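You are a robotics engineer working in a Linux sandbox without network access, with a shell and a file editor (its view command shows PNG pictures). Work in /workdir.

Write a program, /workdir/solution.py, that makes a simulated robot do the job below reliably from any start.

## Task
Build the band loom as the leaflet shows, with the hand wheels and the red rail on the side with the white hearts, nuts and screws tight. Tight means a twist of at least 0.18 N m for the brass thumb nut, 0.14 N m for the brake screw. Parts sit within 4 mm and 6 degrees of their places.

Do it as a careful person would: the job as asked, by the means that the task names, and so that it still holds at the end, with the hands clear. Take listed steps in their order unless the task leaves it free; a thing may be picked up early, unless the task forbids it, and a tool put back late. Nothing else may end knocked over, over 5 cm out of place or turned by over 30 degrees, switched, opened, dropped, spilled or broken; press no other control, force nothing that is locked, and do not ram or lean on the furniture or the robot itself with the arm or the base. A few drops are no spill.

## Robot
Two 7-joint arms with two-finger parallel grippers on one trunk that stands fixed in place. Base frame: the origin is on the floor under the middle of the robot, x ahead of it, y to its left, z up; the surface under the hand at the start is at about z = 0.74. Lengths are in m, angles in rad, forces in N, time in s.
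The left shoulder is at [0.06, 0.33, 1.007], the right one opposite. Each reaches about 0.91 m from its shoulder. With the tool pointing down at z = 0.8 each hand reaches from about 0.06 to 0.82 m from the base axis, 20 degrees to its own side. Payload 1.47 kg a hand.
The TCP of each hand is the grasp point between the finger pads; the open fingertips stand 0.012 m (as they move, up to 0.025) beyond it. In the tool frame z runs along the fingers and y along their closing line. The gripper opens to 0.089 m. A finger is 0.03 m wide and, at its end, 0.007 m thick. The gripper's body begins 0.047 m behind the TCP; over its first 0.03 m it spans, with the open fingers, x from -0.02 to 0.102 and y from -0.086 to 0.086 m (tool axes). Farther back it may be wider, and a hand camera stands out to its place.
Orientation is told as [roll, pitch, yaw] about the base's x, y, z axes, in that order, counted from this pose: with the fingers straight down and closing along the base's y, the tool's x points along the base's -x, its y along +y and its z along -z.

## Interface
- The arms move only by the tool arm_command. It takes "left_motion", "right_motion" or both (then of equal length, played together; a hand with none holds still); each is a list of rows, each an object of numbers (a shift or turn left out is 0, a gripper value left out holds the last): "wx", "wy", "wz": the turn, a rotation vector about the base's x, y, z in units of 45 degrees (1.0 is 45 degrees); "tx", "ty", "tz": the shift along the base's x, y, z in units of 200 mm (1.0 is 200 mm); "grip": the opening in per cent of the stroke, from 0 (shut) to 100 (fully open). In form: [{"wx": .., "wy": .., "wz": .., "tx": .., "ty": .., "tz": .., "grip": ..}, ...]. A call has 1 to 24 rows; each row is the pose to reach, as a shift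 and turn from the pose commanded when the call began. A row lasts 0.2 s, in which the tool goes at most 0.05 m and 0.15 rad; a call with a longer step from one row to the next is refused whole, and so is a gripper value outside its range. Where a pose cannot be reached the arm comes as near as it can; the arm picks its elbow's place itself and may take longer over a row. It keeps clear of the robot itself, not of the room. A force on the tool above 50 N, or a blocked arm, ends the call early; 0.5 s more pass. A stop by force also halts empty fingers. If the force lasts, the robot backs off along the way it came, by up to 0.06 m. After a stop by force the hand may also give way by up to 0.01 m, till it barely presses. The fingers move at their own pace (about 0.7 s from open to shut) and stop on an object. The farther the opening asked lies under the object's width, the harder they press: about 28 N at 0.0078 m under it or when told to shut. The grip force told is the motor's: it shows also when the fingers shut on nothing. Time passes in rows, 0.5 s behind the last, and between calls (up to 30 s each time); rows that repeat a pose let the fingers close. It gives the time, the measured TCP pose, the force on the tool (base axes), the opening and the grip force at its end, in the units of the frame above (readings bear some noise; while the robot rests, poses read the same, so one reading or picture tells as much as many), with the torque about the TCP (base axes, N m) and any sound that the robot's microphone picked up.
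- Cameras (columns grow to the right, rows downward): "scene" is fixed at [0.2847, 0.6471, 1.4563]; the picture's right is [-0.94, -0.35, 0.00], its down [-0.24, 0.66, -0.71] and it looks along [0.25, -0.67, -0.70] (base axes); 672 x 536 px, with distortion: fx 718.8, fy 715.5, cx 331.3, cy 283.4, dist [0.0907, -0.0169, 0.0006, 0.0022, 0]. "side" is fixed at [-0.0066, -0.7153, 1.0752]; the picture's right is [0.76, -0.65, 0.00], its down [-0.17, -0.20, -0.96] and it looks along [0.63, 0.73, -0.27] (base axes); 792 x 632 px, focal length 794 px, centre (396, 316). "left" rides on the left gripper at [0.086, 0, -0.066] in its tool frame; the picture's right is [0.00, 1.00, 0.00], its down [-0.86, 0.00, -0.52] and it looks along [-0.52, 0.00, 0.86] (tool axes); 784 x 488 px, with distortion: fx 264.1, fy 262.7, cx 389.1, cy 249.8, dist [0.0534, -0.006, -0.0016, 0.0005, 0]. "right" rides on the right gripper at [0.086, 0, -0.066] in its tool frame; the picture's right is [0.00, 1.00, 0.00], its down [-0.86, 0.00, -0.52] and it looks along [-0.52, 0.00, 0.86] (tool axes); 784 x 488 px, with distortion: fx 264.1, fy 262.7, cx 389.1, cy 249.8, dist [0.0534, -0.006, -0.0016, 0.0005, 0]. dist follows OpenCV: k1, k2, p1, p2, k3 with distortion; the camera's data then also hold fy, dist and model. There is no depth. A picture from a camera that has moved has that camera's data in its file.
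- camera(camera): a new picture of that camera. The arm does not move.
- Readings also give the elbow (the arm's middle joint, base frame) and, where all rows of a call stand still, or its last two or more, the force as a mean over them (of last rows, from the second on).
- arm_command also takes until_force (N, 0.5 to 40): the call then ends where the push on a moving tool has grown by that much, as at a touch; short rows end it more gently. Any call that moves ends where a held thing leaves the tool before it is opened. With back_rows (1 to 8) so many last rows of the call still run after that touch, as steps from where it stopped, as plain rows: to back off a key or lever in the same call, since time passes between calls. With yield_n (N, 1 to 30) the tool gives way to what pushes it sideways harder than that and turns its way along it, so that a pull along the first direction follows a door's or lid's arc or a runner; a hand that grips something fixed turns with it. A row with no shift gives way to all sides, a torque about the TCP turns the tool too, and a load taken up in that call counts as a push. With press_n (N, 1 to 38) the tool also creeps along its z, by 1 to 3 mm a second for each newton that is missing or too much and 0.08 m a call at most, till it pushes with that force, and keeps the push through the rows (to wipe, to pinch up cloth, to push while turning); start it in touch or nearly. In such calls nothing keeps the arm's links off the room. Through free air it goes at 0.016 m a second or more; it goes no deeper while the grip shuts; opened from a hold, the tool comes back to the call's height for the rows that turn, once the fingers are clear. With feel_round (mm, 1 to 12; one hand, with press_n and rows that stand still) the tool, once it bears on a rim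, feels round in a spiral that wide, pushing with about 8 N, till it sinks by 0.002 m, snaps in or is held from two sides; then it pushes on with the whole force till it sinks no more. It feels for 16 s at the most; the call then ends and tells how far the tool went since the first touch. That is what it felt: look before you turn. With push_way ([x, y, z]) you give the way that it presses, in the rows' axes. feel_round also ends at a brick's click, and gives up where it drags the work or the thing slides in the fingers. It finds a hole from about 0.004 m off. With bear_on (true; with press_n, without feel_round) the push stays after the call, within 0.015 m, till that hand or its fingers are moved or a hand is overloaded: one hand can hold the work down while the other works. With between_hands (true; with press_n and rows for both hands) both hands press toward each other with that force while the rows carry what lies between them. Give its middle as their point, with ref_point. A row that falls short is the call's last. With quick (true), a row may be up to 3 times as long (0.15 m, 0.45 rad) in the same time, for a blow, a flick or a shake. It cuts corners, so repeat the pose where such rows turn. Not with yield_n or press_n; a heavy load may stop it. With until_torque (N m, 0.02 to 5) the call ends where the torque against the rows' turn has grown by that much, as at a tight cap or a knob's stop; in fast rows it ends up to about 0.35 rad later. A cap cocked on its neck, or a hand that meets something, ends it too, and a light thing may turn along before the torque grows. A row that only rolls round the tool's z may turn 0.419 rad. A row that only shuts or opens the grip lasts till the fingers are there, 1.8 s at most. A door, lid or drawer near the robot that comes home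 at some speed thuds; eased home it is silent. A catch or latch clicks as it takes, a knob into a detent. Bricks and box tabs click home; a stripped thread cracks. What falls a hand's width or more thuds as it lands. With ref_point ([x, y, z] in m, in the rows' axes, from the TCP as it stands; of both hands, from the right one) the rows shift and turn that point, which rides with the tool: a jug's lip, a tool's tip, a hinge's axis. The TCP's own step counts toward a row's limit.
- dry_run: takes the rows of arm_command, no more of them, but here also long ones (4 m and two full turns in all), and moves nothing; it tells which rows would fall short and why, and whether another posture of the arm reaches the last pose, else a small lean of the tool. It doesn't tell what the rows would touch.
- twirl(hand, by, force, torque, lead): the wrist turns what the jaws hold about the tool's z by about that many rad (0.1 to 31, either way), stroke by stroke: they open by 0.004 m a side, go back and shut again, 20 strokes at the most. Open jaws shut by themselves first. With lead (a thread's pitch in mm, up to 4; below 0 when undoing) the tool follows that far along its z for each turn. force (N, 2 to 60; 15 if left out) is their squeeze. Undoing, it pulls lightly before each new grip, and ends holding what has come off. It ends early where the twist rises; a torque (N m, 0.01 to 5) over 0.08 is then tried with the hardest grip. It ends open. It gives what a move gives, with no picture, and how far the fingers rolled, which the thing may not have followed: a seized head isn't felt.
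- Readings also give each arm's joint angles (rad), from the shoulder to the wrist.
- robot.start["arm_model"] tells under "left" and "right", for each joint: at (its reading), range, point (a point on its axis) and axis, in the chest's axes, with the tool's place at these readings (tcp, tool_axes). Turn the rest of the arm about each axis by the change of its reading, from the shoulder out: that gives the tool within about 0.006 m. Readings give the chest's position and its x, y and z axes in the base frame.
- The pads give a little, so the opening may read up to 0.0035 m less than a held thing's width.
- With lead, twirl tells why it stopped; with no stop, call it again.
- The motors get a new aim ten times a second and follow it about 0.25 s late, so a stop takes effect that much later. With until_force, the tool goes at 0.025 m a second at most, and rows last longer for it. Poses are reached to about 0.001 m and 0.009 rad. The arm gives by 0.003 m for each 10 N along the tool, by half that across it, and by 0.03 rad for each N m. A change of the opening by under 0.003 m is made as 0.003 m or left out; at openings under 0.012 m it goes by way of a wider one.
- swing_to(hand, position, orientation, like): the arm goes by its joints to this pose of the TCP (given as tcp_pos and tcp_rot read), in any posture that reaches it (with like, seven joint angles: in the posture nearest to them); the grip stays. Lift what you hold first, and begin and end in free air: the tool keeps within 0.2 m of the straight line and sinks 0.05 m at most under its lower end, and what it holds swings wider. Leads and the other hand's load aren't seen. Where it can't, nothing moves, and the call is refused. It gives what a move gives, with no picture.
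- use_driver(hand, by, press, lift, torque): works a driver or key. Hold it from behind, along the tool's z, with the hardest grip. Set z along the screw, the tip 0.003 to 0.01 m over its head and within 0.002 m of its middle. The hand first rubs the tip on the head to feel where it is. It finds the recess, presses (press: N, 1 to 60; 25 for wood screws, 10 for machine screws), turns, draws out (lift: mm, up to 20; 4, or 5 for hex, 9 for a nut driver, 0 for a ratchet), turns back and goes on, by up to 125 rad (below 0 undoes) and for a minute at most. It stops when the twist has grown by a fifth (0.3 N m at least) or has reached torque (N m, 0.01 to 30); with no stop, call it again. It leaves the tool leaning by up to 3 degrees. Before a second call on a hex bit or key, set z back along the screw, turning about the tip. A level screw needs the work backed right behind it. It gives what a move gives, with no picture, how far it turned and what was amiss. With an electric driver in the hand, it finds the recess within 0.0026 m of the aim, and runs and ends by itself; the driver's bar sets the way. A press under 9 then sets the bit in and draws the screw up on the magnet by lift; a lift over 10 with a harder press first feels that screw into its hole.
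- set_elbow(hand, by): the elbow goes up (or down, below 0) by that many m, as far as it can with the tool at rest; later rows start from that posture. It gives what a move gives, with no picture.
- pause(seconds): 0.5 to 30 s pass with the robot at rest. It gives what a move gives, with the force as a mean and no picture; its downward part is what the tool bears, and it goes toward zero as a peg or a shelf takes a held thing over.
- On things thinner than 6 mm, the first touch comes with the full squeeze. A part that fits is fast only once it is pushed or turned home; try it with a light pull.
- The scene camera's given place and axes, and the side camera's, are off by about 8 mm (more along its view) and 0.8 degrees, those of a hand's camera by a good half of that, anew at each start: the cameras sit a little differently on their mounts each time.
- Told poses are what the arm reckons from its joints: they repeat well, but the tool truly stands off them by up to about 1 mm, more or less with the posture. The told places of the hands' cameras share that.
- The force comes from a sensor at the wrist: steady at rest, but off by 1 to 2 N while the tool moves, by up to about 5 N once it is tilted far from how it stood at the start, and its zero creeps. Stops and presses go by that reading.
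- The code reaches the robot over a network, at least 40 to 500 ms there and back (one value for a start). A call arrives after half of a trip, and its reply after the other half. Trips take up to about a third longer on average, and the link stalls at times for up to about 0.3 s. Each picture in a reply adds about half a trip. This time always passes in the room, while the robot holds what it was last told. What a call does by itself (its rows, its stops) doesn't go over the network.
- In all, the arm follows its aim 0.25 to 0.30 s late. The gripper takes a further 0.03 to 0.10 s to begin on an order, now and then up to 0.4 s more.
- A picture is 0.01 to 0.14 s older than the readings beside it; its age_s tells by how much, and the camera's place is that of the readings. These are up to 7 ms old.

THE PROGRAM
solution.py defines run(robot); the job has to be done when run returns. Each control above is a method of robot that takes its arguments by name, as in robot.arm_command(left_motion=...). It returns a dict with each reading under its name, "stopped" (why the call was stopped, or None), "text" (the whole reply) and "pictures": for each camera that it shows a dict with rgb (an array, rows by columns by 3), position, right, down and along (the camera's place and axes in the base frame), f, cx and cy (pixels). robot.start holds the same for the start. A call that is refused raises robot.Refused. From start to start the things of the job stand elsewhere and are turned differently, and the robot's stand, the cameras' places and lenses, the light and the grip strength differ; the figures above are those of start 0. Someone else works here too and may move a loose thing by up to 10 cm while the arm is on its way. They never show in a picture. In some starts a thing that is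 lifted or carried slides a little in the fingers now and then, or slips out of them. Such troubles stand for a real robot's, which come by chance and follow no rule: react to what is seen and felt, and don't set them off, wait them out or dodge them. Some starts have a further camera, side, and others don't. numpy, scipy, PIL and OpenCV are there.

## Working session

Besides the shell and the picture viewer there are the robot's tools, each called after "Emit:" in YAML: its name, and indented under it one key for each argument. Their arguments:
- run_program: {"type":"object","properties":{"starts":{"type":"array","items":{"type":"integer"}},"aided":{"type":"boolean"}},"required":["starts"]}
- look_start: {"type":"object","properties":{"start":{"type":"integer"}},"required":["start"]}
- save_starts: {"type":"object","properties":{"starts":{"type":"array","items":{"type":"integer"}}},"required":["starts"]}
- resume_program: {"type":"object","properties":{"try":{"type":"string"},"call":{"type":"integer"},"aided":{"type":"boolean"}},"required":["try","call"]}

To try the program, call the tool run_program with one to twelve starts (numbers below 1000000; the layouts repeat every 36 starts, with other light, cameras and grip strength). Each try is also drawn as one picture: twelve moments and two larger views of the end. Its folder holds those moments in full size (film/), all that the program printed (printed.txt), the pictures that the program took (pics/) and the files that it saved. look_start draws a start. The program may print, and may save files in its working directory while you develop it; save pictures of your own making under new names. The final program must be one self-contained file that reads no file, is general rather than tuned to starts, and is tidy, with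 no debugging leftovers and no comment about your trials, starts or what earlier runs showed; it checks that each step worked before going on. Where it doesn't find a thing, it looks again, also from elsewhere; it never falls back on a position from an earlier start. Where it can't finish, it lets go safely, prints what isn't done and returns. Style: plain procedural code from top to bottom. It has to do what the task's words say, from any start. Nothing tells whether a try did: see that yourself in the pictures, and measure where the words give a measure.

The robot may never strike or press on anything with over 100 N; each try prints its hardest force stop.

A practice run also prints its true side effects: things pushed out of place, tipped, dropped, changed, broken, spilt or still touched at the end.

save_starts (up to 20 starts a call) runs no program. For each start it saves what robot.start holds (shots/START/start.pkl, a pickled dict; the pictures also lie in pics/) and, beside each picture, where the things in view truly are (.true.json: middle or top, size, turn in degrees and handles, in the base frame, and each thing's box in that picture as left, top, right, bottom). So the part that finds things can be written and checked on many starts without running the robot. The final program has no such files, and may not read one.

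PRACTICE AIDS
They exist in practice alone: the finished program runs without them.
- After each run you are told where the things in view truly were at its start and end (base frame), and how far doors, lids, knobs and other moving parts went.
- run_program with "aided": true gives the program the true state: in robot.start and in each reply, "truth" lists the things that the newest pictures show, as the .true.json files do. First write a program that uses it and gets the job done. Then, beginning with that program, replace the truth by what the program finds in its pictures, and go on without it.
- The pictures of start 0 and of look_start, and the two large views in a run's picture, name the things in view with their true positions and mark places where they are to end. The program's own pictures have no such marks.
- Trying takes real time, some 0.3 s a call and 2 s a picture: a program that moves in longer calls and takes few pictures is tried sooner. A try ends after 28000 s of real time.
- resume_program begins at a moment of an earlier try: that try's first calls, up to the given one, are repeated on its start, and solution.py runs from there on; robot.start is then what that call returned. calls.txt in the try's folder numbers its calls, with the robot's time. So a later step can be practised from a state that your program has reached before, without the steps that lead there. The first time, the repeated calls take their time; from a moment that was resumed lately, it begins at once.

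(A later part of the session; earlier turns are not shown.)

```bash
cd /workdir; cat src/b_model.py src/c_arm.py
```

```text
# ---------------------------------------------------------------- solid models

def inside(model, points):
    """Which points lie in the model's solids."""
    p = points[:, None]
    hit = ((p > model["boxes"][:, 0]) & (p < model["boxes"][:, 1])).all(2).any(1)
    r, z0, z1, x, y = model["drums"].T
    return hit | ((np.hypot(p[..., 0] - x, p[..., 1] - y) < r) & (p[..., 2] > z0) & (p[..., 2] < z1)).any(1)


def blocked(model, points, eye, margin):
    """Which sight lines from the points to the eye pass through the model, grown by the margin."""
    p, d = points[:, None], (eye - points)[:, None] + 1e-9
    a, b = (model["boxes"][:, 0] - margin - p) / d, (model["boxes"][:, 1] + margin - p) / d
    hit = (np.maximum(np.minimum(a, b).max(2), 0) < np.minimum(np.maximum(a, b).min(2), 1)).any(1)
    if len(model["drums"]):
        r, z0, z1, x, y = model["drums"].T
        px, py, flat = p[..., 0] - x, p[..., 1] - y, d[..., 0] ** 2 + d[..., 1] ** 2
        middle = -(px * d[..., 0] + py * d[..., 1]) / flat
        half = np.sqrt(np.maximum(middle ** 2 - (px * px + py * py - (r + margin) ** 2) / flat, 0))
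        a, b = (z0 - margin - p[..., 2]) / d[..., 2], (z1 + margin - p[..., 2]) / d[..., 2]
        enter = np.maximum(np.maximum(np.minimum(a, b), middle - half), 0)
        hit |= (enter < np.minimum(np.minimum(np.maximum(a, b), middle + half), 1)).any(1)
    return hit


def line_samples(a, b, spacing):
    """Rows of point, tangent and shift by the bevel along a line."""
    n = max(int(round(length(b - a) / spacing)), 1)
    return np.c_[a + (b - a) * (np.arange(n)[:, None] + 0.5) / n, np.tile(unit(b - a), (n, 1)), np.zeros((n, 3))]


def ring_samples(r, z, x, y, spacing):
    n = max(int(2 * np.pi * r / spacing), 10)
    a = np.arange(n) * 2 * np.pi / n
    return np.c_[x + r * np.cos(a), y + r * np.sin(a), np.full(n, z), -np.sin(a), np.cos(a), np.zeros((n, 4))]


def solid(boxes=(), drums=()):
    """Boxes and drums in mm as a model, with a box round each drum for the clearance tests."""
    boxes = np.array(boxes, float).reshape(-1, 3, 2).transpose(0, 2, 1) * MM
    drums = np.array(drums, float).reshape(-1, 5) * MM
    hulls = np.array(list(boxes) + [[[x - r, y - r, z0], [x + r, y + r, z1]] for r, z0, z1, x, y in drums])
    return dict(boxes=boxes, drums=drums, hulls=hulls)


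def make_model(shape):
    """The solids of a shape, points on its edges and points in its body."""
    model = solid(shape.get("boxes", ()), shape.get("drums", ()))
    low, high = model["hulls"][:, 0].min(0), model["hulls"][:, 1].max(0)
    size = length(high - low)
    spacing = np.clip(size / 22, 2.5 * MM, 7 * MM)
    edges = [ring_samples(r, z, x, y, spacing) for r, z0, z1, x, y in model["drums"] for z in (z0, z1)]
    for box in model["boxes"]:
        for axis, i, j in itertools.product(range(3), (0, 1), (0, 1)):
            ends = np.tile(box[np.roll([0, i, j], axis), range(3)], (2, 1))
            ends[:, axis] = box[:, axis]
            edges.append(line_samples(*ends, spacing))
    edges = np.vstack(edges)
    level = np.abs(edges[:, 5:6]) < 0.5
    u = np.where(level, Z, X)
    v = np.cross(edges[:, 3:6], u)
    corners = np.array([a * u + b * v for a in (-1, 1) for b in (-1, 1)])
    filled = np.array([inside(model, edges[:, :3] + 0.2 * MM * corner) for corner in corners])
    edges[:, 6:] = shape.get("bevel", 0.12) * MM * (corners * filled[..., None]).sum(0) * (2 - filled.sum(0))[:, None]
    edges = [edges[filled.sum(0) % 2 == 1]]
    edges += [ring_samples(*np.array(ring) * MM, spacing) for ring in shape.get("rings", ())]
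    for x0, x1, y0, y1, z in shape.get("pits", ()):
        corners = np.array([(x0, y0, z), (x1, y0, z), (x1, y1, z), (x0, y1, z)]) * MM
        edges += [line_samples(corners[k - 1], corners[k], 4 * MM) for k in range(4)]
    body = low + (high - low) * np.random.default_rng(0).uniform(0.06, 0.94, (600, 3))
    flips = np.array([np.eye(3)] + ([turn(shape["flip"], 180)] if "flip" in shape else []))
    body = body[inside(model, body)][:60]
    patches = [(body, shape["colour"])] + ([(np.outer(shape["shank"], Z * MM), "steel")] if "shank" in shape else [])
    return dict(model, edges=np.vstack(edges), body=body, patches=patches, size=size, spacing=spacing,
                low=low, high=high, radius=length(np.maximum(-low, high)), round=not len(model["boxes"]), flips=flips,
                colour=shape["colour"], rests=np.array(shape["rests"]), footed="footed" in shape,
                swaps=flips[:1] if "footed" in shape else flips)


def angles_to(model, R, others):
    """The angles in degrees from an orientation to others, not counting turns that change nothing."""
    between = np.swapaxes(others @ model["flips"][:, None], -1, -2) @ R
    cosine = between[..., 2, 2] if model["round"] else (np.trace(between, axis1=-2, axis2=-1) - 1) / 2
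    return np.degrees(np.arccos(np.clip(cosine.max(0), -1, 1)))


def distinct(model, R, degrees):
    """The numbers of the orientations that differ from all earlier ones."""
    left, kept = np.arange(len(R)), []
    while len(left):
        kept.append(left[0])
        left = left[angles_to(model, R[left[0]], R[left]) > degrees]
    return kept


def visible_edges(model, eye):
    """The edge and outline points that show from an eye given in the model's frame."""
    edges = [model["edges"]]
    for r, z0, z1, x, y in model["drums"]:
        away = np.hypot(eye[0] - x, eye[1] - y)
        if away > 1.5 * r:
            for a in np.arctan2(eye[1] - y, eye[0] - x) + np.array([-1, 1]) * np.arccos(r / away):
                foot = np.array([x + r * np.cos(a), y + r * np.sin(a), z0])
                edges.append(line_samples(foot, foot + Z * (z1 - z0), model["spacing"]))
    edges = np.vstack(edges)
    edges = edges[~blocked(model, edges[:, :3], eye, -0.1 * MM)]
    return np.c_[edges[:, :3] + edges[:, 6:], edges[:, 3:6]]


def outline_table(model):
    """For 12 x 24 viewing directions, 36 of the edge points that show."""
    if "table" not in model:
        ways = [turn(Z, 15 * j - 172.5) @ turn(Y, 15 * i + 7.5) @ Z for i in range(12) for j in range(24)]
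        rows = [visible_edges(model, (0.3 + model["size"]) * way) for way in ways]
        model["table"] = np.array([e[np.linspace(0, len(e) - 1, 36).astype(int)] for e in rows], np.float32)
    return model["table"]


def lowest(model, R):
    """How far the model reaches below its origin, for one orientation or many."""
    up = R[..., 2, :][..., None, :]
    middle, half = model["boxes"].mean(1), np.diff(model["boxes"], axis=1)[:, 0] / 2
    r, z0, z1, x, y = model["drums"].T
    boxes = (np.abs(up) * half - up * middle).sum(-1)
    drums = (r * np.hypot(up[..., 0], up[..., 1]) - np.minimum(up[..., 2] * z0, up[..., 2] * z1)
             - up[..., 0] * x - up[..., 1] * y)
    return np.concatenate([boxes, drums], -1).max(-1)


def tip_reach(gap):
    """How far the fingertips stand beyond the TCP at an opening."""
    return np.sqrt(0.055 ** 2 - (0.0355 - (FULL_GAP - gap) / 2) ** 2) - 0.030


def finger_boxes(gap):
    """The fingers (four boxes) and their links in the tool frame, in mm."""
    g, e = gap / 2 / MM, tip_reach(gap) / MM
    side = [(15, g, g + 7, e - 12, e), (16, g, g + 16, e - 42, e - 9), (15, g, g + 28, e - 60, e - 40),
            (13, 20, g + 52, -90, e - 56)]
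    return [(-x, x, *sorted((s * y0, s * y1)), z0, z1) for x, y0, y1, z0, z1 in side for s in (-1, 1)]


def finger_model(gap):
    return solid(finger_boxes(gap))


def hand_model(gap):
    """Fingers, body, camera and wrist in the tool frame."""
    return solid(finger_boxes(gap) + [(-31, 31, -55, 55, -160, -47), (68, 112, -16, 16, -100, -52),
                                      (30, 80, -8, 8, -130, -80), (-58, -30, -17, 17, -123, -77),
                                      (-45, 45, -50, 50, -300, -150)])


def placed_boxes(model, T):
    """Frames and half sizes of a model's boxes at one pose or many."""
    frames = T[..., None, :, :] @ pose(model["hulls"].mean(1))
    return frames, np.broadcast_to(np.diff(model["hulls"], axis=1)[:, 0] / 2, frames.shape[:-2] + (3,))


def gaps(boxes, others, far=0.03):
    """The free distance from each of the boxes to the nearest of the others, up to far."""
    frames, halves = boxes[0].reshape(-1, 4, 4), boxes[1].reshape(-1, 3)
    result, middles, radii = np.full(len(frames), far), frames[:, :3, 3].copy(), length(halves)
    for frame, half in zip(*others):
        t = (middles - frame[:3, 3]) @ frame[:3, :3]
        near = np.flatnonzero(length(np.maximum(np.abs(t) - half, 0)) - radii < result)
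        if not len(near):
            continue
        axes = np.swapaxes(frames[near, :3, :3], 1, 2) @ frame[:3, :3]
        crossed = np.cross(axes[:, :, None], np.eye(3)).reshape(-1, 9, 3)
        ways = np.concatenate([axes, np.broadcast_to(np.eye(3), axes.shape), crossed], 1)
        apart = (np.abs(ways @ t[near, :, None]) - np.abs(ways @ np.swapaxes(axes, 1, 2)) @ halves[near, :, None]
                 )[..., 0] - np.abs(ways) @ half
        apart = np.where(length(ways) > 0.05, apart / np.maximum(length(ways), 0.05), -1)
        result[near] = np.minimum(result[near], apart.max(1))
    return result.reshape(boxes[0].shape[:-2])


# ---------------------------------------------------------------- the arms

def arm_poses(hand, joints):
    """Tool poses, joint places and joint axes for rows of joint angles."""
    arm = S["arms"][hand]
    R, t = np.tile(np.eye(3), (len(joints), 1, 1)), np.tile(S["chest"], (len(joints), 1))
    places, axes = [], []
    for axis, point, angle in zip(unit(np.array(arm["axis"])), np.array(arm["point"]), (joints - arm["at"]).T):
        places.append(R @ point + t)
        axes.append(R @ axis)
        K = np.cross(np.eye(3), axis)
        R = R @ (np.eye(3) + np.sin(angle)[:, None, None] * K + (1 - np.cos(angle))[:, None, None] * K @ K)
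        t = places[-1] - R @ point
    return pose(R @ arm["tcp"] + t, R @ np.array(arm["tool_axes"]).T), np.stack(places, 1), np.stack(axes, 1)


def shoulder(hand):
    return S["chest"] + S["arms"][hand]["point"][0]


def solve_arm(hand, T):
    """Elbow-up joint angles that come nearest to each tool pose, and by how much they miss it."""
    sense = np.sign(S["arms"][hand]["axis"][0][2])
    wrist = T[:, :3, 3] - 0.15 * T[:, :3, 2] - shoulder(hand)
    bearing = np.arctan2(wrist[:, 1], wrist[:, 0])
    joints = np.tile([0, 0.2, 0, 1.8, 0, 1.2, 0], (len(T), 1))
    joints[:, 0] = sense * bearing
    joints[:, 6] = sense * (bearing - np.arctan2(-T[:, 0, 1], T[:, 1, 1]) + np.pi)
    low, high = np.array([[-2.8, -1.2, 0, 0.64, -1.9, 0.25, -9], [2.8, 1.6, 0, 3.0, 1.9, 2.8, 9]])
    for _ in range(14):
        now, places, axes = arm_poses(hand, joints)
        error = np.c_[T[:, :3, 3] - now[:, :3, 3], 0.15 * np.cross(now[:, :3, :3], T[:, :3, :3], axis=1).sum(2)]
        J = np.concatenate([np.cross(axes, now[:, None, :3, 3] - places), 0.3 * axes], 2)
        pull = (J @ error[..., None])[..., 0]
        J[((joints <= low) & (pull <= 0)) | ((joints >= high) & (pull >= 0))] = 0
        step = (J @ np.linalg.solve(np.swapaxes(J, 1, 2) @ J + 2e-4 * np.eye(6), error[..., None]))[..., 0]
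        joints = np.clip(joints + step / np.maximum(np.abs(step).max(1, keepdims=True) / 0.5, 1), low, high)
    joints[:, 6] = (joints[:, 6] + np.pi) % (2 * np.pi) - np.pi
    return joints, length(error) + (np.einsum("nij,nij->n", now[:, :3, :3], T[:, :3, :3]) < 2)


def in_reach(hand, T):
    """Joint angles for tool poses, and which of them are reached with room to spare at the wrist."""
    joints, miss = solve_arm(hand, T)
    return joints, (miss < 1 * MM) & (np.abs(joints[:, 6]) < 2.75)


def other_hand(hand):
    return HANDS[1 - HANDS.index(hand)]


def arm_room(hand, joints, around):
    """The free room of the forearm among things, and of the wrist in front of the other arm."""
    places = arm_poses(hand, joints)[1]
    along = places[:, 4] - places[:, 3]
    side = unit(np.cross(Z, along) + 1e-6)
    frames = pose(places[:, 3] + along / 2, np.stack([unit(along), side, np.cross(unit(along), side)], 2))
    halves = np.c_[length(along) / 2 + 0.06, np.tile([0.085, 0.065], (len(joints), 1))]
    apart = length(places[:, 4:, :2] - shoulder(other_hand(hand))[:2]).min(1)
    return np.minimum(gaps((frames, halves), around), apart - 0.235)


def obstacles(without=()):
    """The boxes of the robot's columns and of all things, the lost ones where they were last."""
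    skipped = list(without) + list(S["held"].values())
    placed = [(t["kind"], t.get("last") if t["pose"] is None else t["pose"]) for t in S["things"]
              if t["kind"] != "mat" and not any(t is other for other in skipped)]
    parts = [placed_boxes(S["models"][kind], T) for kind, T in placed if T is not None]
    parts += [placed_boxes(solid([(-75, 75, -75, 75, -270, 70)]), pose(shoulder(hand))) for hand in HANDS]
    return np.concatenate([p[0] for p in parts]), np.concatenate([p[1] for p in parts])


def floors():
    parts = [placed_boxes(solid([(-2000, 2000, -2000, 2000, -200, 0)]), pose(TABLE_Z * Z))]
    parts += [placed_boxes(S["models"]["mat"], t["pose"]) for t in every("mat")]
    return np.concatenate([p[0] for p in parts]), np.concatenate([p[1] for p in parts])


def hand_room(T, gap, around, far=0.03):
    """The least free room of the hand at tool poses; the fingers may come closer to things than its body."""
    boxes = placed_boxes(hand_model(gap), T)
    spare = np.where(np.arange(boxes[0].shape[-3]) < 4, 0, 3 * MM)
    to_floor = gaps(boxes, floors(), 0.008) - 2 * spare
    return np.minimum(gaps(boxes, around, far) - spare, np.where(to_floor > 1 * MM, 1, to_floor - 1 * MM)).min(-1)


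def every(kind):
    return [t for t in S["things"] if t["kind"] == kind and t["pose"] is not None]


def joint_state(hand):
    """The told tool pose, and how it shifts and turns with each joint."""
    reading = S["reading"]
    T = pose(reading[hand + "_tcp_pos"], Rotation.from_euler("xyz", reading[hand + "_tcp_rot"]).as_matrix() @ TOOL_AT_ZERO)
    _, places, axes = arm_poses(hand, np.array([reading[hand + "_joint angles"]]))
    return T, np.c_[np.cross(axes[0], T[:3, 3] - places[0]), axes[0]].T


def tool_pose(hand):
    told, levers = joint_state(hand)
    return nudged(told, levers @ S["zero"][hand])


def finger_gap(hand):
    return S["reading"][hand + "_finger_gap"]


def contact_force(hand):
    return np.array(S["reading"][hand + "_contact_force"])


def command(control, **arguments):
    """Calls one of the robot's controls and keeps its readings."""
    reply = getattr(S["robot"], control)(**arguments)
    if "left_tcp_pos" in reply:
        S["reading"] = reply
    return reply


def rows_from(start, poses):
    steps = [step_between(start, T) / np.repeat([0.2, np.pi / 4], 3) for T in poses]
    return [dict(zip(("tx", "ty", "tz", "wx", "wy", "wz"), map(float, step))) for step in steps]


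def move(hand, goals, gap=None, pace=1.0, rest=0, **options):
    """Moves in straight lines through the goals; tells why the move was stopped, if it was."""
    path, last = [], tool_pose(hand)
    for goal in np.reshape(goals, (-1, 4, 4)):
        step = step_between(last, goal)
        n = int(max(length(step[:3]) / 0.046, length(step[3:]) / 0.14) / pace) + 1
        path += [nudged(last, step * (k + 1) / n) for k in range(n)]
        last = goal
    path += [last] * rest
    for first in range(0, len(path), 20):
        start, some = tool_pose(hand), path[first:first + 20]
        if first:
            some.insert(0, path[first - 1])
        rows = rows_from(start, some)
        if gap is not None:
            rows = [dict(row, grip=float(np.clip(100 * gap / FULL_GAP, 0, 100))) for row in rows]
        stopped = command("arm_command", **{hand + "_motion": rows}, **options)["stopped"]
        held, miss = S["held"][hand], step_between(some[-1], tool_pose(hand))
        if held and finger_gap(hand) < max(held["width"] - 5 * MM, held["width"] / 2):
            S["held"][hand], held["last"] = None, tool_pose(hand) @ held["in_hand"]
            held["last"][2, 3] = ground_under(held["last"][:3, 3]) + lowest(S["models"][held["kind"]], held["last"][:3, :3])
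            raise Trouble(f"the {held['kind']} slipped out of the fingers")
        if stopped or length(miss[:3]) > 6 * MM or length(miss[3:]) > 0.04:
            return stopped or "fell short"
    return None


def grip(hand, gap):
    move(hand, tool_pose(hand), gap=gap)


def natural_joints(hand):
    """The arm's joint angles with the elbow up, at the pose it has."""
    joints = solve_arm(hand, tool_pose(hand)[None])[0][0]
    joints[6] += 2 * np.pi * np.round((S["reading"][hand + "_joint angles"][6] - joints[6]) / (2 * np.pi))
    return joints


def swing(hand, T):
    """Goes to a pose in free air and takes up the elbow-up posture there."""
    command("swing_to", hand=hand, position=T[:3, 3].tolist(), like=solve_arm(hand, T[None])[0][0].tolist(),
            orientation=Rotation.from_matrix(T[:3, :3] @ TOOL_AT_ZERO).as_euler("xyz").tolist())


def path_room(hand, path, gap, around):
    """The free room of a hand, and of what it holds, at each tool pose."""
    held = S["held"][hand]
    room = np.minimum(hand_room(path, gap, around), gaps(placed_boxes(hand_model(gap), path), floors()).min(1))
    if held:
        boxes = placed_boxes(S["models"][held["kind"]], path @ held["in_hand"])
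        room = np.minimum(room, np.minimum(gaps(boxes, around), gaps(boxes, floors())).min(1))
    return room


def free_path(hand, goal, gap):
    """The lowest free path to the goal: up, across by the joints, and down."""
    start, held = tool_pose(hand), S["held"][hand]
    around = obstacles()
    first, last = natural_joints(hand), solve_arm(hand, goal[None])[0][0]
    best, under = (-1, None), 0.03
    if held:
        ends = np.array([start, goal]) @ held["in_hand"]
        under = max(under, *([start[2, 3], goal[2, 3]] - ends[:, 2, 3] + lowest(S["models"][held["kind"]], ends[:, :3, :3])))
    heights = CRUISE_Z + under + np.array([0, 0.03, 0.06, 0.09, 0.12, 0.16, 0.2, 0.26])
    for height in [0] * int(length(goal[:2, 3] - start[:2, 3]) < 0.04) + list(heights):
        raised = np.array([shifted(T, Z * max(height - T[2, 3], 0)) for T in (start, goal)])
        knots = [first, *solve_arm(hand, raised)[0], last]
        knots[1][6] += 2 * np.pi * np.round((first[6] - knots[1][6]) / (2 * np.pi))
        knots[2][6] += 2 * np.pi * np.round((last[6] - knots[2][6]) / (2 * np.pi))
        legs = [a + (b - a) * np.linspace(0, 1, int(np.abs(b - a).max() / 0.025) + 2)[1:, None]
                for a, b in zip(knots, knots[1:])]
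        joints = np.vstack(legs)
        path = arm_poses(hand, joints)[0]
        room = np.minimum(path_room(hand, path, gap, around), arm_room(hand, joints, around))
        from_ends = np.minimum(length(path[:, :2, 3] - start[:2, 3]), length(path[:, :2, 3] - goal[:2, 3]))
        need = np.clip(min(room[0], room[-1]) - 2 * MM + from_ends / 3, -1, 0.018)
        if (room - need).min() > best[0]:
            best = ((room - need).min(), path)
        if best[0] >= 0:
            break
    if best[0] < -8 * MM:
        raise Blocked("no free path")
    kept = [start]
    for T, following in zip(best[1], best[1][1:]):
        step = step_between(kept[-1], following)
        bend = unit(T[:3, 3] - kept[-1][:3, 3]) @ unit(following[:3, 3] - T[:3, 3])
        if length(step[:3]) > 0.045 or length(step[3:]) > 0.135 or (bend < 0.8 and length(step[:3]) > 0.015):
            kept.append(T)
    return np.array(kept[1:] + [goal])


def park_pose(hand):
    side = np.sign(shoulder(hand)[1])
    return pose((0.33, side * 0.52, 1.06), turn(Z, 180 + side * 35) @ TOOL_AT_ZERO)


def park(hand):
    if length(tool_pose(hand)[:3, 3] - park_pose(hand)[:3, 3]) > 0.02:
        cross(hand, park_pose(hand), None, 0)


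def travel(hand, goal, gap=None, rest=1):
    """Takes the hand to a pose through free air, with the other hand out of the way."""
    park(other_hand(hand))
    cross(hand, goal, gap, rest)


def make_room(hand):
    """Draws a hand that has got stuck away from the other arm, if nothing is in the way."""
    here = tool_pose(hand)
    away = unit((here[:3, 3] - shoulder(other_hand(hand))) * [1, 1, 0])
    path = shifted(here, np.outer([0.015, 0.03, 0.045], away))
    if path_room(hand, path, finger_gap(hand), obstacles()).min() > 5 * MM:
        move(hand, path[-1])


def cross(hand, goal, gap, rest):
    for attempt in range(3):
        if attempt == 2:
            make_room(hand)
        sag = arm_poses(hand, natural_joints(hand)[None])[1][0, 3, 2] - S["reading"][hand + "_elbow"][2]
        if sag > 0.04:
            command("set_elbow", hand=hand, by=float(sag))
        path = free_path(hand, goal, max(finger_gap(hand), gap or 0))
        stopped = move(hand, path, gap=gap, rest=rest)
        if stopped != "fell short":
            break
    if stopped:
        raise (Blocked if stopped == "fell short" else Trouble)(f"the {hand} hand was stopped on its way: {stopped}")
```

```bash
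cd /workdir; cat src/e_find.py src/f_survey.py
```

```text
# ---------------------------------------------------------------- finding things

def covers(kind, points, margin):
    """Which points lie over the mat or the base, grown by the margin."""
    over = np.zeros(len(points), bool)
    for thing in every(kind):
        reach = S["models"][kind]["boxes"][0, 1, :2] + margin
        over |= (np.abs(apply(inverse(thing["pose"]), points)[:, :2]) < reach).all(1)
    return over


def grounds(middle, reach, step, margin):
    """Grid points round a place, on each surface that may bear a thing there."""
    x, y = np.meshgrid(*(np.arange(-r, r + step, step) for r in np.broadcast_to(reach, 2)))
    points = np.c_[x.ravel() + middle[0], y.ravel() + middle[1], np.zeros(x.size)]
    if not every("mat"):
        return points + MAT_Z * Z
    off_base = ~covers("base", points, -margin)
    return np.vstack([points[off_base & ~covers("mat", points, -margin)] + TABLE_Z * Z,
                      points[off_base & covers("mat", points, margin)] + MAT_Z * Z,
                      points[covers("base", points, margin)] + BASE_Z * Z])


def ground_under(point):
    return BASE_Z if covers("base", point[None], 0)[0] else MAT_Z if covers("mat", point[None], 0)[0] else TABLE_Z


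def orientations(model, step, leaning):
    """The orientations in which a thing may lie, or else lean."""
    ups = model["rests"]
    if leaning:
        slopes = [a for a in np.arange(0, 360, 22.5) if a % 90 or model["round"]]
        ups = [turn(axis, a) @ up for axis, up in ((Y, Z), (X, Z))[:2 - model["round"]] for a in slopes]
    headings = turn(Z, np.arange(0, 360, 180 / np.ceil(min(model["size"] / step * 1.2, 45))))
    R = np.concatenate([headings @ turn_onto(up, Z) for up in ups])
    return R[distinct(model, R, 3 if len(headings) > 40 else 7)]


def search_step(model):
    return np.clip(model["size"] / 14, 2.5 * MM, 8 * MM)


def prepared(view, colour, others):
    """A view with its distances to the edges of a colour, and the depth at which known things block it."""
    depth = np.where(view["free"], np.float32(9), np.float32(0))
    for thing in others:
        if thing["kind"] not in ("mat", "base", "leaflet"):
            for box in S["models"][thing["kind"]]["hulls"]:
                uv, local = project(view, apply(thing["pose"], list(itertools.product(*box.T))))
                if local[:, 2].min() > 0.02:
                    covered = cv2.fillConvexPoly(np.zeros(depth.shape, np.uint8), cv2.convexHull(uv.astype(np.int32)), 1)
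                    np.minimum(depth, local[:, 2].max(), out=depth, where=covered > 0)
    coloured = has_colour(view["rgb"], colour).astype(np.uint8)
    distances = edge_distances(view, coloured)
    return dict(view, distances=distances, depth=depth.astype(np.float16),
                nearest=np.where(cv2.dilate(coloured, np.ones((7, 7))), distances.min(0), np.uint8(255)))


def in_sight(view, points):
    """Which points a prepared view shows, their pixels and their depths."""
    uv, local = project(view, points)
    return (at_pixels(view["depth"], uv) > local[..., 2]) & (local[..., 2] > 0.03), uv, local[..., 2]


def match(model, poses, views, slack, least=-1):
    """How well the outline at each pose lies on edges in the views; poses that fall under the least are given up."""
    tally, alive = np.zeros((len(poses), 2)), np.ones(len(poses), bool)
    for view in views:
        shown = np.flatnonzero(alive)
        shown = shown[in_sight(view, poses[shown, :3, 3])[0] | (model["size"] > 0.1)]
        for first in range(0, len(shown), 4000):
            some = shown[first:first + 4000]
            tally[some] += np.transpose(outline_match(model, poses[some], view, slack))
        alive &= tally[:, 1] > least * tally[:, 0] - 0.2
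    return alive * tally[:, 1] / (tally[:, 0] + 0.6)


def guesses(model, views, middle, reach, thorough):
    """Poses on a grid round a place at which the model may be, the likeliest first."""
    step = search_step(model)
    thickness = np.sort(model["high"] - model["low"])[1]
    ground = grounds(middle, reach, step, min(model["size"] / 3, 0.03))
    choices = [(ground, orientations(model, step, False))]
    if thorough:
        choices.append((ground, orientations(model, step, True)))
    elif model["size"] < 0.05:
        brink = covers("mat", ground, 0.02) & ~covers("mat", ground, -0.01)
        choices.append((ground[brink], orientations(model, step, True)))
    poses, scores = np.zeros((0, 4, 4)), np.zeros(0)
    for points, R in choices:
        heights = np.round(lowest(model, R), 3)
        for height in np.unique(heights):
            seeds, votes = points + height * Z, np.zeros((2, len(points)))
            for view in views:
                shown, uv, depth = in_sight(view, seeds)
                near = at_pixels(view["nearest"], uv)
                votes += [shown, shown & (near < 255) & (near * depth / view["f"] / 4 < thickness / 2 + step)]
            seeds = seeds[(votes[1] >= min(len(views), 2)) & (votes[1] >= 0.5 * votes[0])]
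            for some in np.array_split(seeds, len(seeds) * np.sum(heights == height) // 40000 + 1):
                fresh = pose(some[:, None], R[heights == height]).reshape(-1, 4, 4)
                poses, scores = np.concatenate([poses, fresh]), np.r_[scores, match(model, fresh, views, step, 0.35)]
                best = np.argsort(-scores)[:min(np.count_nonzero(scores), 20000)]
                poses, scores = poses[best], scores[best]
    return poses


def polished(model, poses, views):
    """The best matching pose round each of these rough ones, and its match."""
    random = np.random.default_rng(0)
    for reach in search_step(model) * np.array([0.9, 0.45, 0.25]):
        steps = random.uniform(-reach, reach, (90, 4)) * (np.arange(90) > 0)[:, None]
        tries = pose(poses[:, None, :3, 3] + steps[:, :3] * [1, 1, 0.3],
                     turn(Z, np.degrees(steps[:, 3] / model["radius"])) @ poses[:, None, :3, :3])
        scores = match(model, tries.reshape(-1, 4, 4), views, reach / 2).reshape(len(poses), -1)
        poses = tries[np.arange(len(poses)), scores.argmax(1)]
    return poses, scores.max(1)


def laid_flat(model, T):
    """The pose in which the thing rests on the surface under it, if it nearly does."""
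    ups = (model["flips"] @ model["rests"].T).transpose(0, 2, 1).reshape(-1, 3)
    up = T[2, :3]
    if model["round"]:
        ups = np.c_[np.outer(length(ups[:, :2]), unit(up[:2])), ups[:, 2]]
    rest = ups[np.argmax(ups @ up)]
    if rest @ up < 0.96:
        return None
    R = turn_onto(T[:3, :3] @ rest, Z) @ T[:3, :3]
    return pose([*T[:2, 3], ground_under(T[:3, 3]) + lowest(model, R)], R)


def settle(kind, T, views, others):
    """Fits a thing as it lies flat and as it leans; gives the merit and the pose of the more credible fit."""
    model, fits = S["models"][kind], []
    free = fit_pose(kind, T, views, others, (3, 3, 2, 1.5))
    flat = laid_flat(model, T)
    flat = laid_flat(model, free) if flat is None else pose(T[:3, 3], flat[:3, :3])
    if flat is not None:
        flat = fit_pose(kind, flat, views, others, (3, 2, 1.5, 1.5), (0.02, 0.02, 3e-4, 1e-4, 1e-4, 0.5))
        fits.append((merit(kind, flat, views, others) - hovering(kind, flat), flat))
    fits.append((merit(kind, free, views, others) - hovering(kind, free) - 0.05, free))
    return max(fits, key=lambda fit: fit[0])


def hovering(kind, T):
    """What speaks against a pose that touches no surface or sinks into one, unless it is at a seat."""
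    if any(length(spot_pose(seat)[:2, 3] - T[:2, 3]) < 4 * MM for seat in empty_seats(kind)):
        return 0
    below = [level for level in (TABLE_Z, MAT_Z, BASE_Z) if level <= ground_under(T[:3, 3]) + 0.009]
    height = T[2, 3] - lowest(S["models"][kind], T[:3, :3]) - np.array(below)
    return (np.clip(20 * (height - 2 * MM), 0, 0.12) + np.clip(25 * (-height - 1 * MM), 0, 0.5)).min()


def look_alikes(model, T):
    """Other poses in which the thing would fill much the same room: turned over or round, or slid along."""
    extent, middle = model["high"] - model["low"], (model["high"] + model["low"]) / 2
    if model["size"] < 0.06:
        bulk, R = model["body"].mean(0), orientations(model, 0.003, False)
        poses = pose(apply(T, bulk) - R @ bulk, R)
        poses[:, 2, 3] = ground_under(T[:3, 3]) + lowest(model, R)
        return np.concatenate([poses, [T @ pose(2 * bulk[2] * Z, turn(X, 180))]])
    R = Rotation.create_group("O").as_matrix()
    R = np.concatenate([[np.eye(3)], R[np.abs(np.abs(R) @ extent - extent).max(1) < 5 * MM]])
    poses = [T @ pose(middle - r @ middle, r) for r in R[distinct(model, R, 10)]]
    poses = np.array([other for other in poses if (laid_flat(model, other) is None) == (laid_flat(model, T) is None)])
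    slides = np.arange(-48, 49, 4) * MM if model["size"] > 0.1 else [0]
    return shifted(poses[:, None], np.outer(slides, T[:3, np.argmax(extent)])).reshape(-1, 4, 4)


def overlaps(kind, T, others):
    """Whether a thing at a pose would lie in one of the others, or under the leaflet."""
    body = apply(T, S["models"][kind]["body"])
    for other in others:
        model, local = S["models"][other["kind"]], apply(inverse(other["pose"]), body)
        within = blocked(model, local, 9 * other["pose"][2, :3], 0) if other["kind"] == "leaflet" else inside(model, local)
        if within.mean() > {"base": 0.45, "leaflet": 0.6, "mat": 1}.get(other["kind"], 0.25):
            return True
    return False


def nearest_views(views, point, count):
    """The prepared views that show a point from nearest by."""
    showing = [view for view in views if in_sight(view, point)[0]]
    return sorted(showing, key=lambda view: length(project(view, point)[1]))[:count]


def empty_seats(kind):
    return [seat for seat in S["seats"] if seat["kind"] == kind and seat["on"]["pose"] is not None and not seat["part"]]


def likely_poses(kind, middle, reach):
    """Sets of poses near a place: where lost things of this kind were, and from down in each empty seat up to its rim."""
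    sets = [thing["last"][None] for thing in lost(S["things"]) if thing["kind"] == kind and "last" in thing]
    for seat in empty_seats(kind):
        rises = np.arange(-THREAD * bool(seat["torque"]), min(seat["depth"], 0.025), 0.003)
        sets.append(shifted(spot_pose(seat), np.outer(rises, Z)))
    return [poses for poses in sets if (np.abs(poses[0, :2, 3] - middle[:2]) < np.add(reach, 0.01)).all()]


def candidates(kind, views, middle, reach, thorough, count):
    """The best fitting thing of this kind at each of the likeliest places."""
    model, others, places, found = S["models"][kind], known(), [], []
    views = [prepared(view, model["colour"], others) for view in views]
    poses = guesses(model, views, middle, reach, thorough)
    for T in likely_poses(kind, middle, reach):
        near = nearest_views(views, T[0, :3, 3], 6)
        if near:
            places.append((*polished(model, T, near), near))
    while len(poses) and len(places) < 3 * count + 2:
        here = length(poses[:, :3, 3] - poses[0, :3, 3]) < min(0.4 * model["size"], 0.03)
        tries, poses = poses[here][:300], poses[~here]
        near = nearest_views(views, tries[0, :3, 3], 6)
        if near and not overlaps(kind, tries[0], others):
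            places.append((*polished(model, tries[distinct(model, tries[:, :3, :3], 25)[:6]], near), near))
    for tries, scores, near in sorted(places, key=lambda place: -place[1].max()):
        tries = tries[np.argsort(-scores)[:3]]
        if len(found) == count or overlaps(kind, tries[0], [c for c in found if c["merit"] > SURE]):
            continue
        fits = [settle(kind, T, near, others) for T in tries]
        score, T = max(fits, key=lambda fit: fit[0])
        if score > 0.3:
            tries = look_alikes(model, T)
            tries = polished(model, tries, near)[0] if len(tries) < 25 else tries
            tries = sorted(tries, key=lambda T: -merit(kind, T, near[:3], others, 4))[:3]
            score, T = max(fits + [settle(kind, T, near, others) for T in tries], key=lambda fit: fit[0])
        found.append(dict(kind=kind, pose=T, merit=score, views=[dict(view, distances=None, depth=None, nearest=None) for view in near[:4]]))
    return found


def merit(kind, T, views, others, radius=2.5):
    score, count = agreement(kind, T, views, others, radius, np.inf if S["models"][kind]["round"] else 1.5)
    return score * count / (count + 0.25)


def known(without=()):
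    return [t for t in S["things"] if t["pose"] is not None and not any(t is w for w in without)]


def find(things, views, middle, reach, least=SURE, thorough=False):
    """Gives the things that have no pose the best fitting ones near a place; tells the doubtful fits left over."""
    kinds = [thing["kind"] for thing in lost(things)]
    found = [c for kind in sorted(set(kinds)) for c in candidates(kind, views, middle, reach, thorough, len(kinds) + 2)]
    found.sort(key=lambda c: -c["merit"])
    for c in found:
        waiting = [thing for thing in lost(things) if thing["kind"] == c["kind"]]
        if waiting and c["merit"] > least and not overlaps(c["kind"], c["pose"], known()):
            waiting[0].update(c)
            if S["models"][c["kind"]]["footed"]:
                tell_foot(waiting[0])
    return [c for c in found if c["merit"] > 0.25 and not overlaps(c["kind"], c["pose"], known())]


def tell_foot(thing):
    """A post's foot is the end that it was before; else the lower end or, if it has toppled, the one nearer the mat."""
    T, last, mat = thing["pose"], thing.get("last"), every("mat")[0]
    ends = apply(inverse(mat["pose"]) @ T, np.outer([-0.03, 0.03], Z))
    upright = np.diff(3 * ends[:, 2] + (np.abs(ends[:, :2]) - S["models"]["mat"]["high"][:2]).max(1))[0]
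    if last is not None and abs(last[:3, 2] @ T[:3, 2]) > 0.7:
        upright = last[:3, 2] @ T[:3, 2]
    if upright < 0:
        thing["pose"] = T @ pose(R=turn(Y, 180))
    if abs(T[2, 2]) < 0.8:
        thing["toppled"] = True


def lost(things):
    return [thing for thing in things if thing["pose"] is None]


def look(hand, target, count, distance=0.26):
    """Takes pictures of a place from sides that differ as much as the arm allows."""
    ray = CAMERA_AXES @ unit(np.array([0, -0.3, 1]))
    downward = turn(Y, np.degrees(np.arcsin(-ray[0]))) @ TOOL_AT_ZERO
    leans = [np.eye(3)] + [turn(turn(Z, a) @ X, b) for a in range(0, 360, 30) for b in (18, 33, 48)]
    R = (np.array(leans)[:, None] @ turn(Z, np.arange(0, 360, 30)) @ downward).reshape(-1, 3, 3)
    R = R[R[:, 2, 2] < -0.7]
    tools, rays = pose(target - R @ (CAMERA_AT + distance * ray), R), R @ ray
    joints, usable = in_reach(hand, tools)
    around = obstacles()
    usable &= (hand_room(tools, FULL_GAP, around) > 0.015) & (arm_room(hand, joints, around) > 0.015)
    for other in known():
        if length(other["pose"][:3, 3] - target) > 0.03 and other["kind"] not in ("mat", "base"):
            back = inverse(other["pose"])
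            usable &= ~blocked(S["models"][other["kind"]], apply(back, target - distance * rays), apply(back, target), 0)
    views, fresh = [], np.full(len(R), 2.0)
    while len(views) < count and usable.any():
        effort = np.abs(joints - natural_joints(hand)).max(1)
        k = np.argmax(np.where(usable, fresh - 0.2 * effort - 2 * np.abs(rays[:, 2] + 0.92) - R[:, 2, 2], -9))
        usable[k] = False
        try:
            travel(hand, tools[k], None if S["held"][hand] else FULL_GAP)
        except Blocked:
            continue
        views.append(take_view(hand))
        apart = np.arccos(np.clip((np.einsum("nij,ij->n", R, R[k]) - 1) / 2, -1, 1))
        fresh = np.minimum(fresh, np.minimum(length(rays - rays[k]) / 0.6, 1) + np.minimum(apart / 1.4, 1))
    return views


def calibrate(views, radii):
    """Finds how the cameras sit on their mounts and how far the joints read off, together with the base's pose."""
    base = every("base")[0]
    prior = np.diag(1 / np.square([1, 1, 1e-6, 1e-6, 1e-6, 1] + 2 * ([0.0015] * 6 + [0.0003] * 7)))
    for radius in radii:
        offsets = [np.r_[step_between(S["mount"][hand], np.eye(4)), -S["zero"][hand]] for hand in HANDS]
        H, g = prior.copy(), prior @ np.concatenate([np.zeros(6), *offsets])
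        for view in views:
            edges = shown_edges(S["models"]["base"], base["pose"], view, known([base]))
            edges = edges[np.abs(edges[:, 2]) < 1e-4]
            if len(edges) > 30:
                e = edge_misses(edges, base["pose"], view, radius)
                shift, spin = view["levers"][:3].T, view["levers"][3:].T
                by_joints = -e["by_thing"] @ np.c_[shift + np.cross(spin, base["pose"][:3, 3] - view["tool"][:3, 3]), spin].T
                J = np.hstack([e["by_thing"]] + [np.c_[e["by_camera"], by_joints] * (view["hand"] == hand) for hand in HANDS])
                H, g = H + J.T * e["weight"] @ J, g + J.T * e["weight"] @ e["miss"]
        steps = np.linalg.solve(H, g)
        base["pose"] = nudged(base["pose"], steps[:6])
        for hand, step in zip(HANDS, steps[6:].reshape(2, 13)):
            S["mount"][hand] = S["mount"][hand] @ nudged(np.eye(4), step[:6])
            S["zero"][hand] = S["zero"][hand] + step[6:]
        for view in views:
            place_view(view)


# ---------------------------------------------------------------- the first look round

def set_up(robot):
    start = robot.start
    S.update(robot=robot, reading=start, arms=start["arm_model"], chest=np.array(start["chest position"]), things=[],
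             seats=[], failed=[], held=dict.fromkeys(HANDS), mount=dict.fromkeys(HANDS, np.eye(4)), zero=dict.fromkeys(HANDS, np.zeros(7)),
             models={kind: make_model(shape) for kind, shape in SHAPES.items()})
    for hand in HANDS:
        move(hand, shifted(tool_pose(hand), Z * (1.1 - tool_pose(hand)[2, 3])), gap=FULL_GAP)
    for hand in HANDS:
        swing(hand, park_pose(hand))


def add(*kinds):
    things = [dict(kind=kind, pose=None) for kind in kinds]
    S["things"] += things
    return things


def levelled(T, height):
    return pose([*T[:2, 3], height], turn(Z, np.degrees(np.arctan2(T[1, 0], T[0, 0]))))


def on_base(x, y, z=0):
    """A point given in mm from the middle of the base's top, with the hearts toward -x."""
    return apply(every("base")[0]["pose"], np.array([x, y, z]) * MM)


def find_base():
    """Finds the base and the leaflet from high above, and turns the base's frame by the hearts."""
    base, leaflet = add("base", "leaflet")
    views = []
    for hand, y in (("left", 0.05), ("left", 0.2), ("right", -0.15)):
        views += look(hand, np.array([0.58, y, MAT_Z]), 3, 0.43)
        find([base], views[::-1], (0.55, 0), (0.35, 0.4), 0.15)
        find([leaflet], views, (0.8, 0), 0.3, 0.15)
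        if not lost(S["things"]):
            break
    else:
        raise Trouble("the base or the leaflet was not found")
    base["pose"] = levelled(base["pose"], BASE_Z)
    whiteness = [sum(at_pixels(view["rgb"], project(view, on_base(x, y))[0]).min().item()
                     for y in (-55, 55) for view in base["views"]) for x in (-69, 69)]
    if whiteness[1] > whiteness[0]:
        base["pose"] = base["pose"] @ pose(R=turn(Z, 180))
    return views


def find_mat(views):
    """The mat is the green patch round the base."""
    x, y = np.meshgrid(np.arange(-500, 500, 4), np.arange(-700, 700, 4))
    points = apply(every("base")[0]["pose"], np.stack([x, y, np.full(x.shape, -24)], 2) * MM)
    votes = np.zeros(x.shape)
    for view in views:
        uv = project(view, points)[0]
        votes += at_pixels(view["free"], uv) * (has_colour(at_pixels(view["rgb"], uv), "green") - 0.4)
    green = cv2.morphologyEx((votes > 0.5).astype(np.uint8), cv2.MORPH_OPEN, np.ones((3, 3)))
    patch = max(cv2.findContours(green, cv2.RETR_EXTERNAL, cv2.CHAIN_APPROX_NONE)[0], key=cv2.contourArea)
    corners = cv2.boxPoints(cv2.minAreaRect(points[patch[:, 0, 1], patch[:, 0, 0], :2].astype(np.float32)))
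    short = min(corners[1] - corners[0], corners[2] - corners[1], key=length)
    guess = pose([*corners.mean(0), MAT_Z], turn(Z, np.degrees(np.arctan2(short[1], short[0]))))
    fitted = fit_pose("mat", guess, views, known(), (8, 6, 4, 3, 2), (0.02, 0.02, 1e-5, 1e-5, 1e-5, 0.1))
    add("mat")[0]["pose"] = fitted


def look_round():
    """Takes pictures of the whole work place with both hands, and calibrates their cameras on the base."""
    views = find_base()
    base, leaflet = S["things"]
    middle = on_base(0, 0)
    for hand, places in (("left", [(-0.12, 0.33), (0.1, 0.36), (0.2, 0.15)]), ("right", [(-0.1, -0.33), (0.1, -0.3)])):
        views += look(hand, middle, 4)
        for x, y in places:
            views += look(hand, middle + [x, y, 0], 2)
    calibrate(views, (14, 12, 10, 8, 6, 5, 4, 4, 3, 3, 2, 2, 1.5))
    for hand in HANDS:
        if agreement("base", base["pose"], [view for view in views if view["hand"] == hand])[0] < 0.5:
            raise Trouble(f"the {hand} camera could not be calibrated")
    leaflet["pose"] = fit_pose("leaflet", leaflet["pose"], views, known([leaflet]), (8, 6, 4, 3))
    return views


def look_closer(point, count, distance):
    """Pictures of a place by the hand that is nearer to it, or else by the other."""
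    for hand in sorted(HANDS, key=lambda hand: (not S["held"][hand], length(shoulder(hand) - point))):
        views = look(hand, point, count, distance)
        if views:
            return views
    return []


def seek(things, views, middle, reach, least=LIKELY):
    """Finds things in the views, looking closer where a fit is doubtful; tells whether all are found."""
    for thorough in (False, True):
        doubtful = find(things, views, middle, reach, thorough=thorough)
        for c in doubtful[:len(lost(things)) + 2]:
            same = [thing for thing in lost(things) if thing["kind"] == c["kind"]]
            if same and not overlaps(c["kind"], c["pose"], known()):
                close = look_closer(c["pose"][:3, 3], 3, 0.15 + S["models"][c["kind"]]["size"] / 2)
                views += close
                find(lost(things), close + c["views"][:max(2 - len(close), 0)], c["pose"][:3, 3], 0.03, least, True)
        if not lost(things):
            return True
    return False


def seek_everywhere(things, views, first=0):
    """Searches the whole work place, with more pictures from elsewhere for as long as something is missing."""
    rounds = [([], LIKELY), ([(x, y) for y in (380, 130, -130, -380) for x in (-140, 170)], LIKELY - 0.04),
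              ([(x, y) for y in (-460, -230, 0, 230, 460) for x in (-180, 40, 260)], LIKELY - 0.09)]
    for places, least in rounds[first:]:
        views += [view for x, y in places for view in look_closer(on_base(x, y, -24), 1, 0.24)]
        if seek(things, views[-22:], on_base(60, 0), (0.33, 0.58) if places else (0.31, 0.47), least):
            return
    raise Trouble(f"the {lost(things)[0]['kind']} was not found")


def find_holder(thing):
    """A holder is under the thing that it holds."""
    kind = HOLDERS[thing["kind"]]
    along = thing["pose"][:3, 2 if S["models"][thing["kind"]]["round"] else 0]
    guess = pose(thing["pose"][:3, 3], turn(Z, np.degrees(np.arctan2(along[1], along[0]))))
    guess = levelled(guess, ground_under(guess[:3, 3]) - S["models"][kind]["low"][2])
    guess = fit_pose(kind, guess, thing["views"], known(), (3, 2), (0.001, 0.001, 1e-5, 1e-5, 1e-5, 0.01))
    add(kind)[0]["pose"] = guess


def find_parts(views):
    find_mat(views)
    held = add(*HOLDERS)
    seek_everywhere(held, views)
    for thing in held:
        find_holder(thing)
    for kinds in (["screw block"], ["red rail", "blue rail"], ["notched post"] * 4 + ["grooved post"] * 2,
                  ["washer"] * 2, ["nut"] * 2, ["screw"] * 2):
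        seek_everywhere(add(*kinds), views)
    for thing in S["things"]:
        thing.pop("views", None)
```

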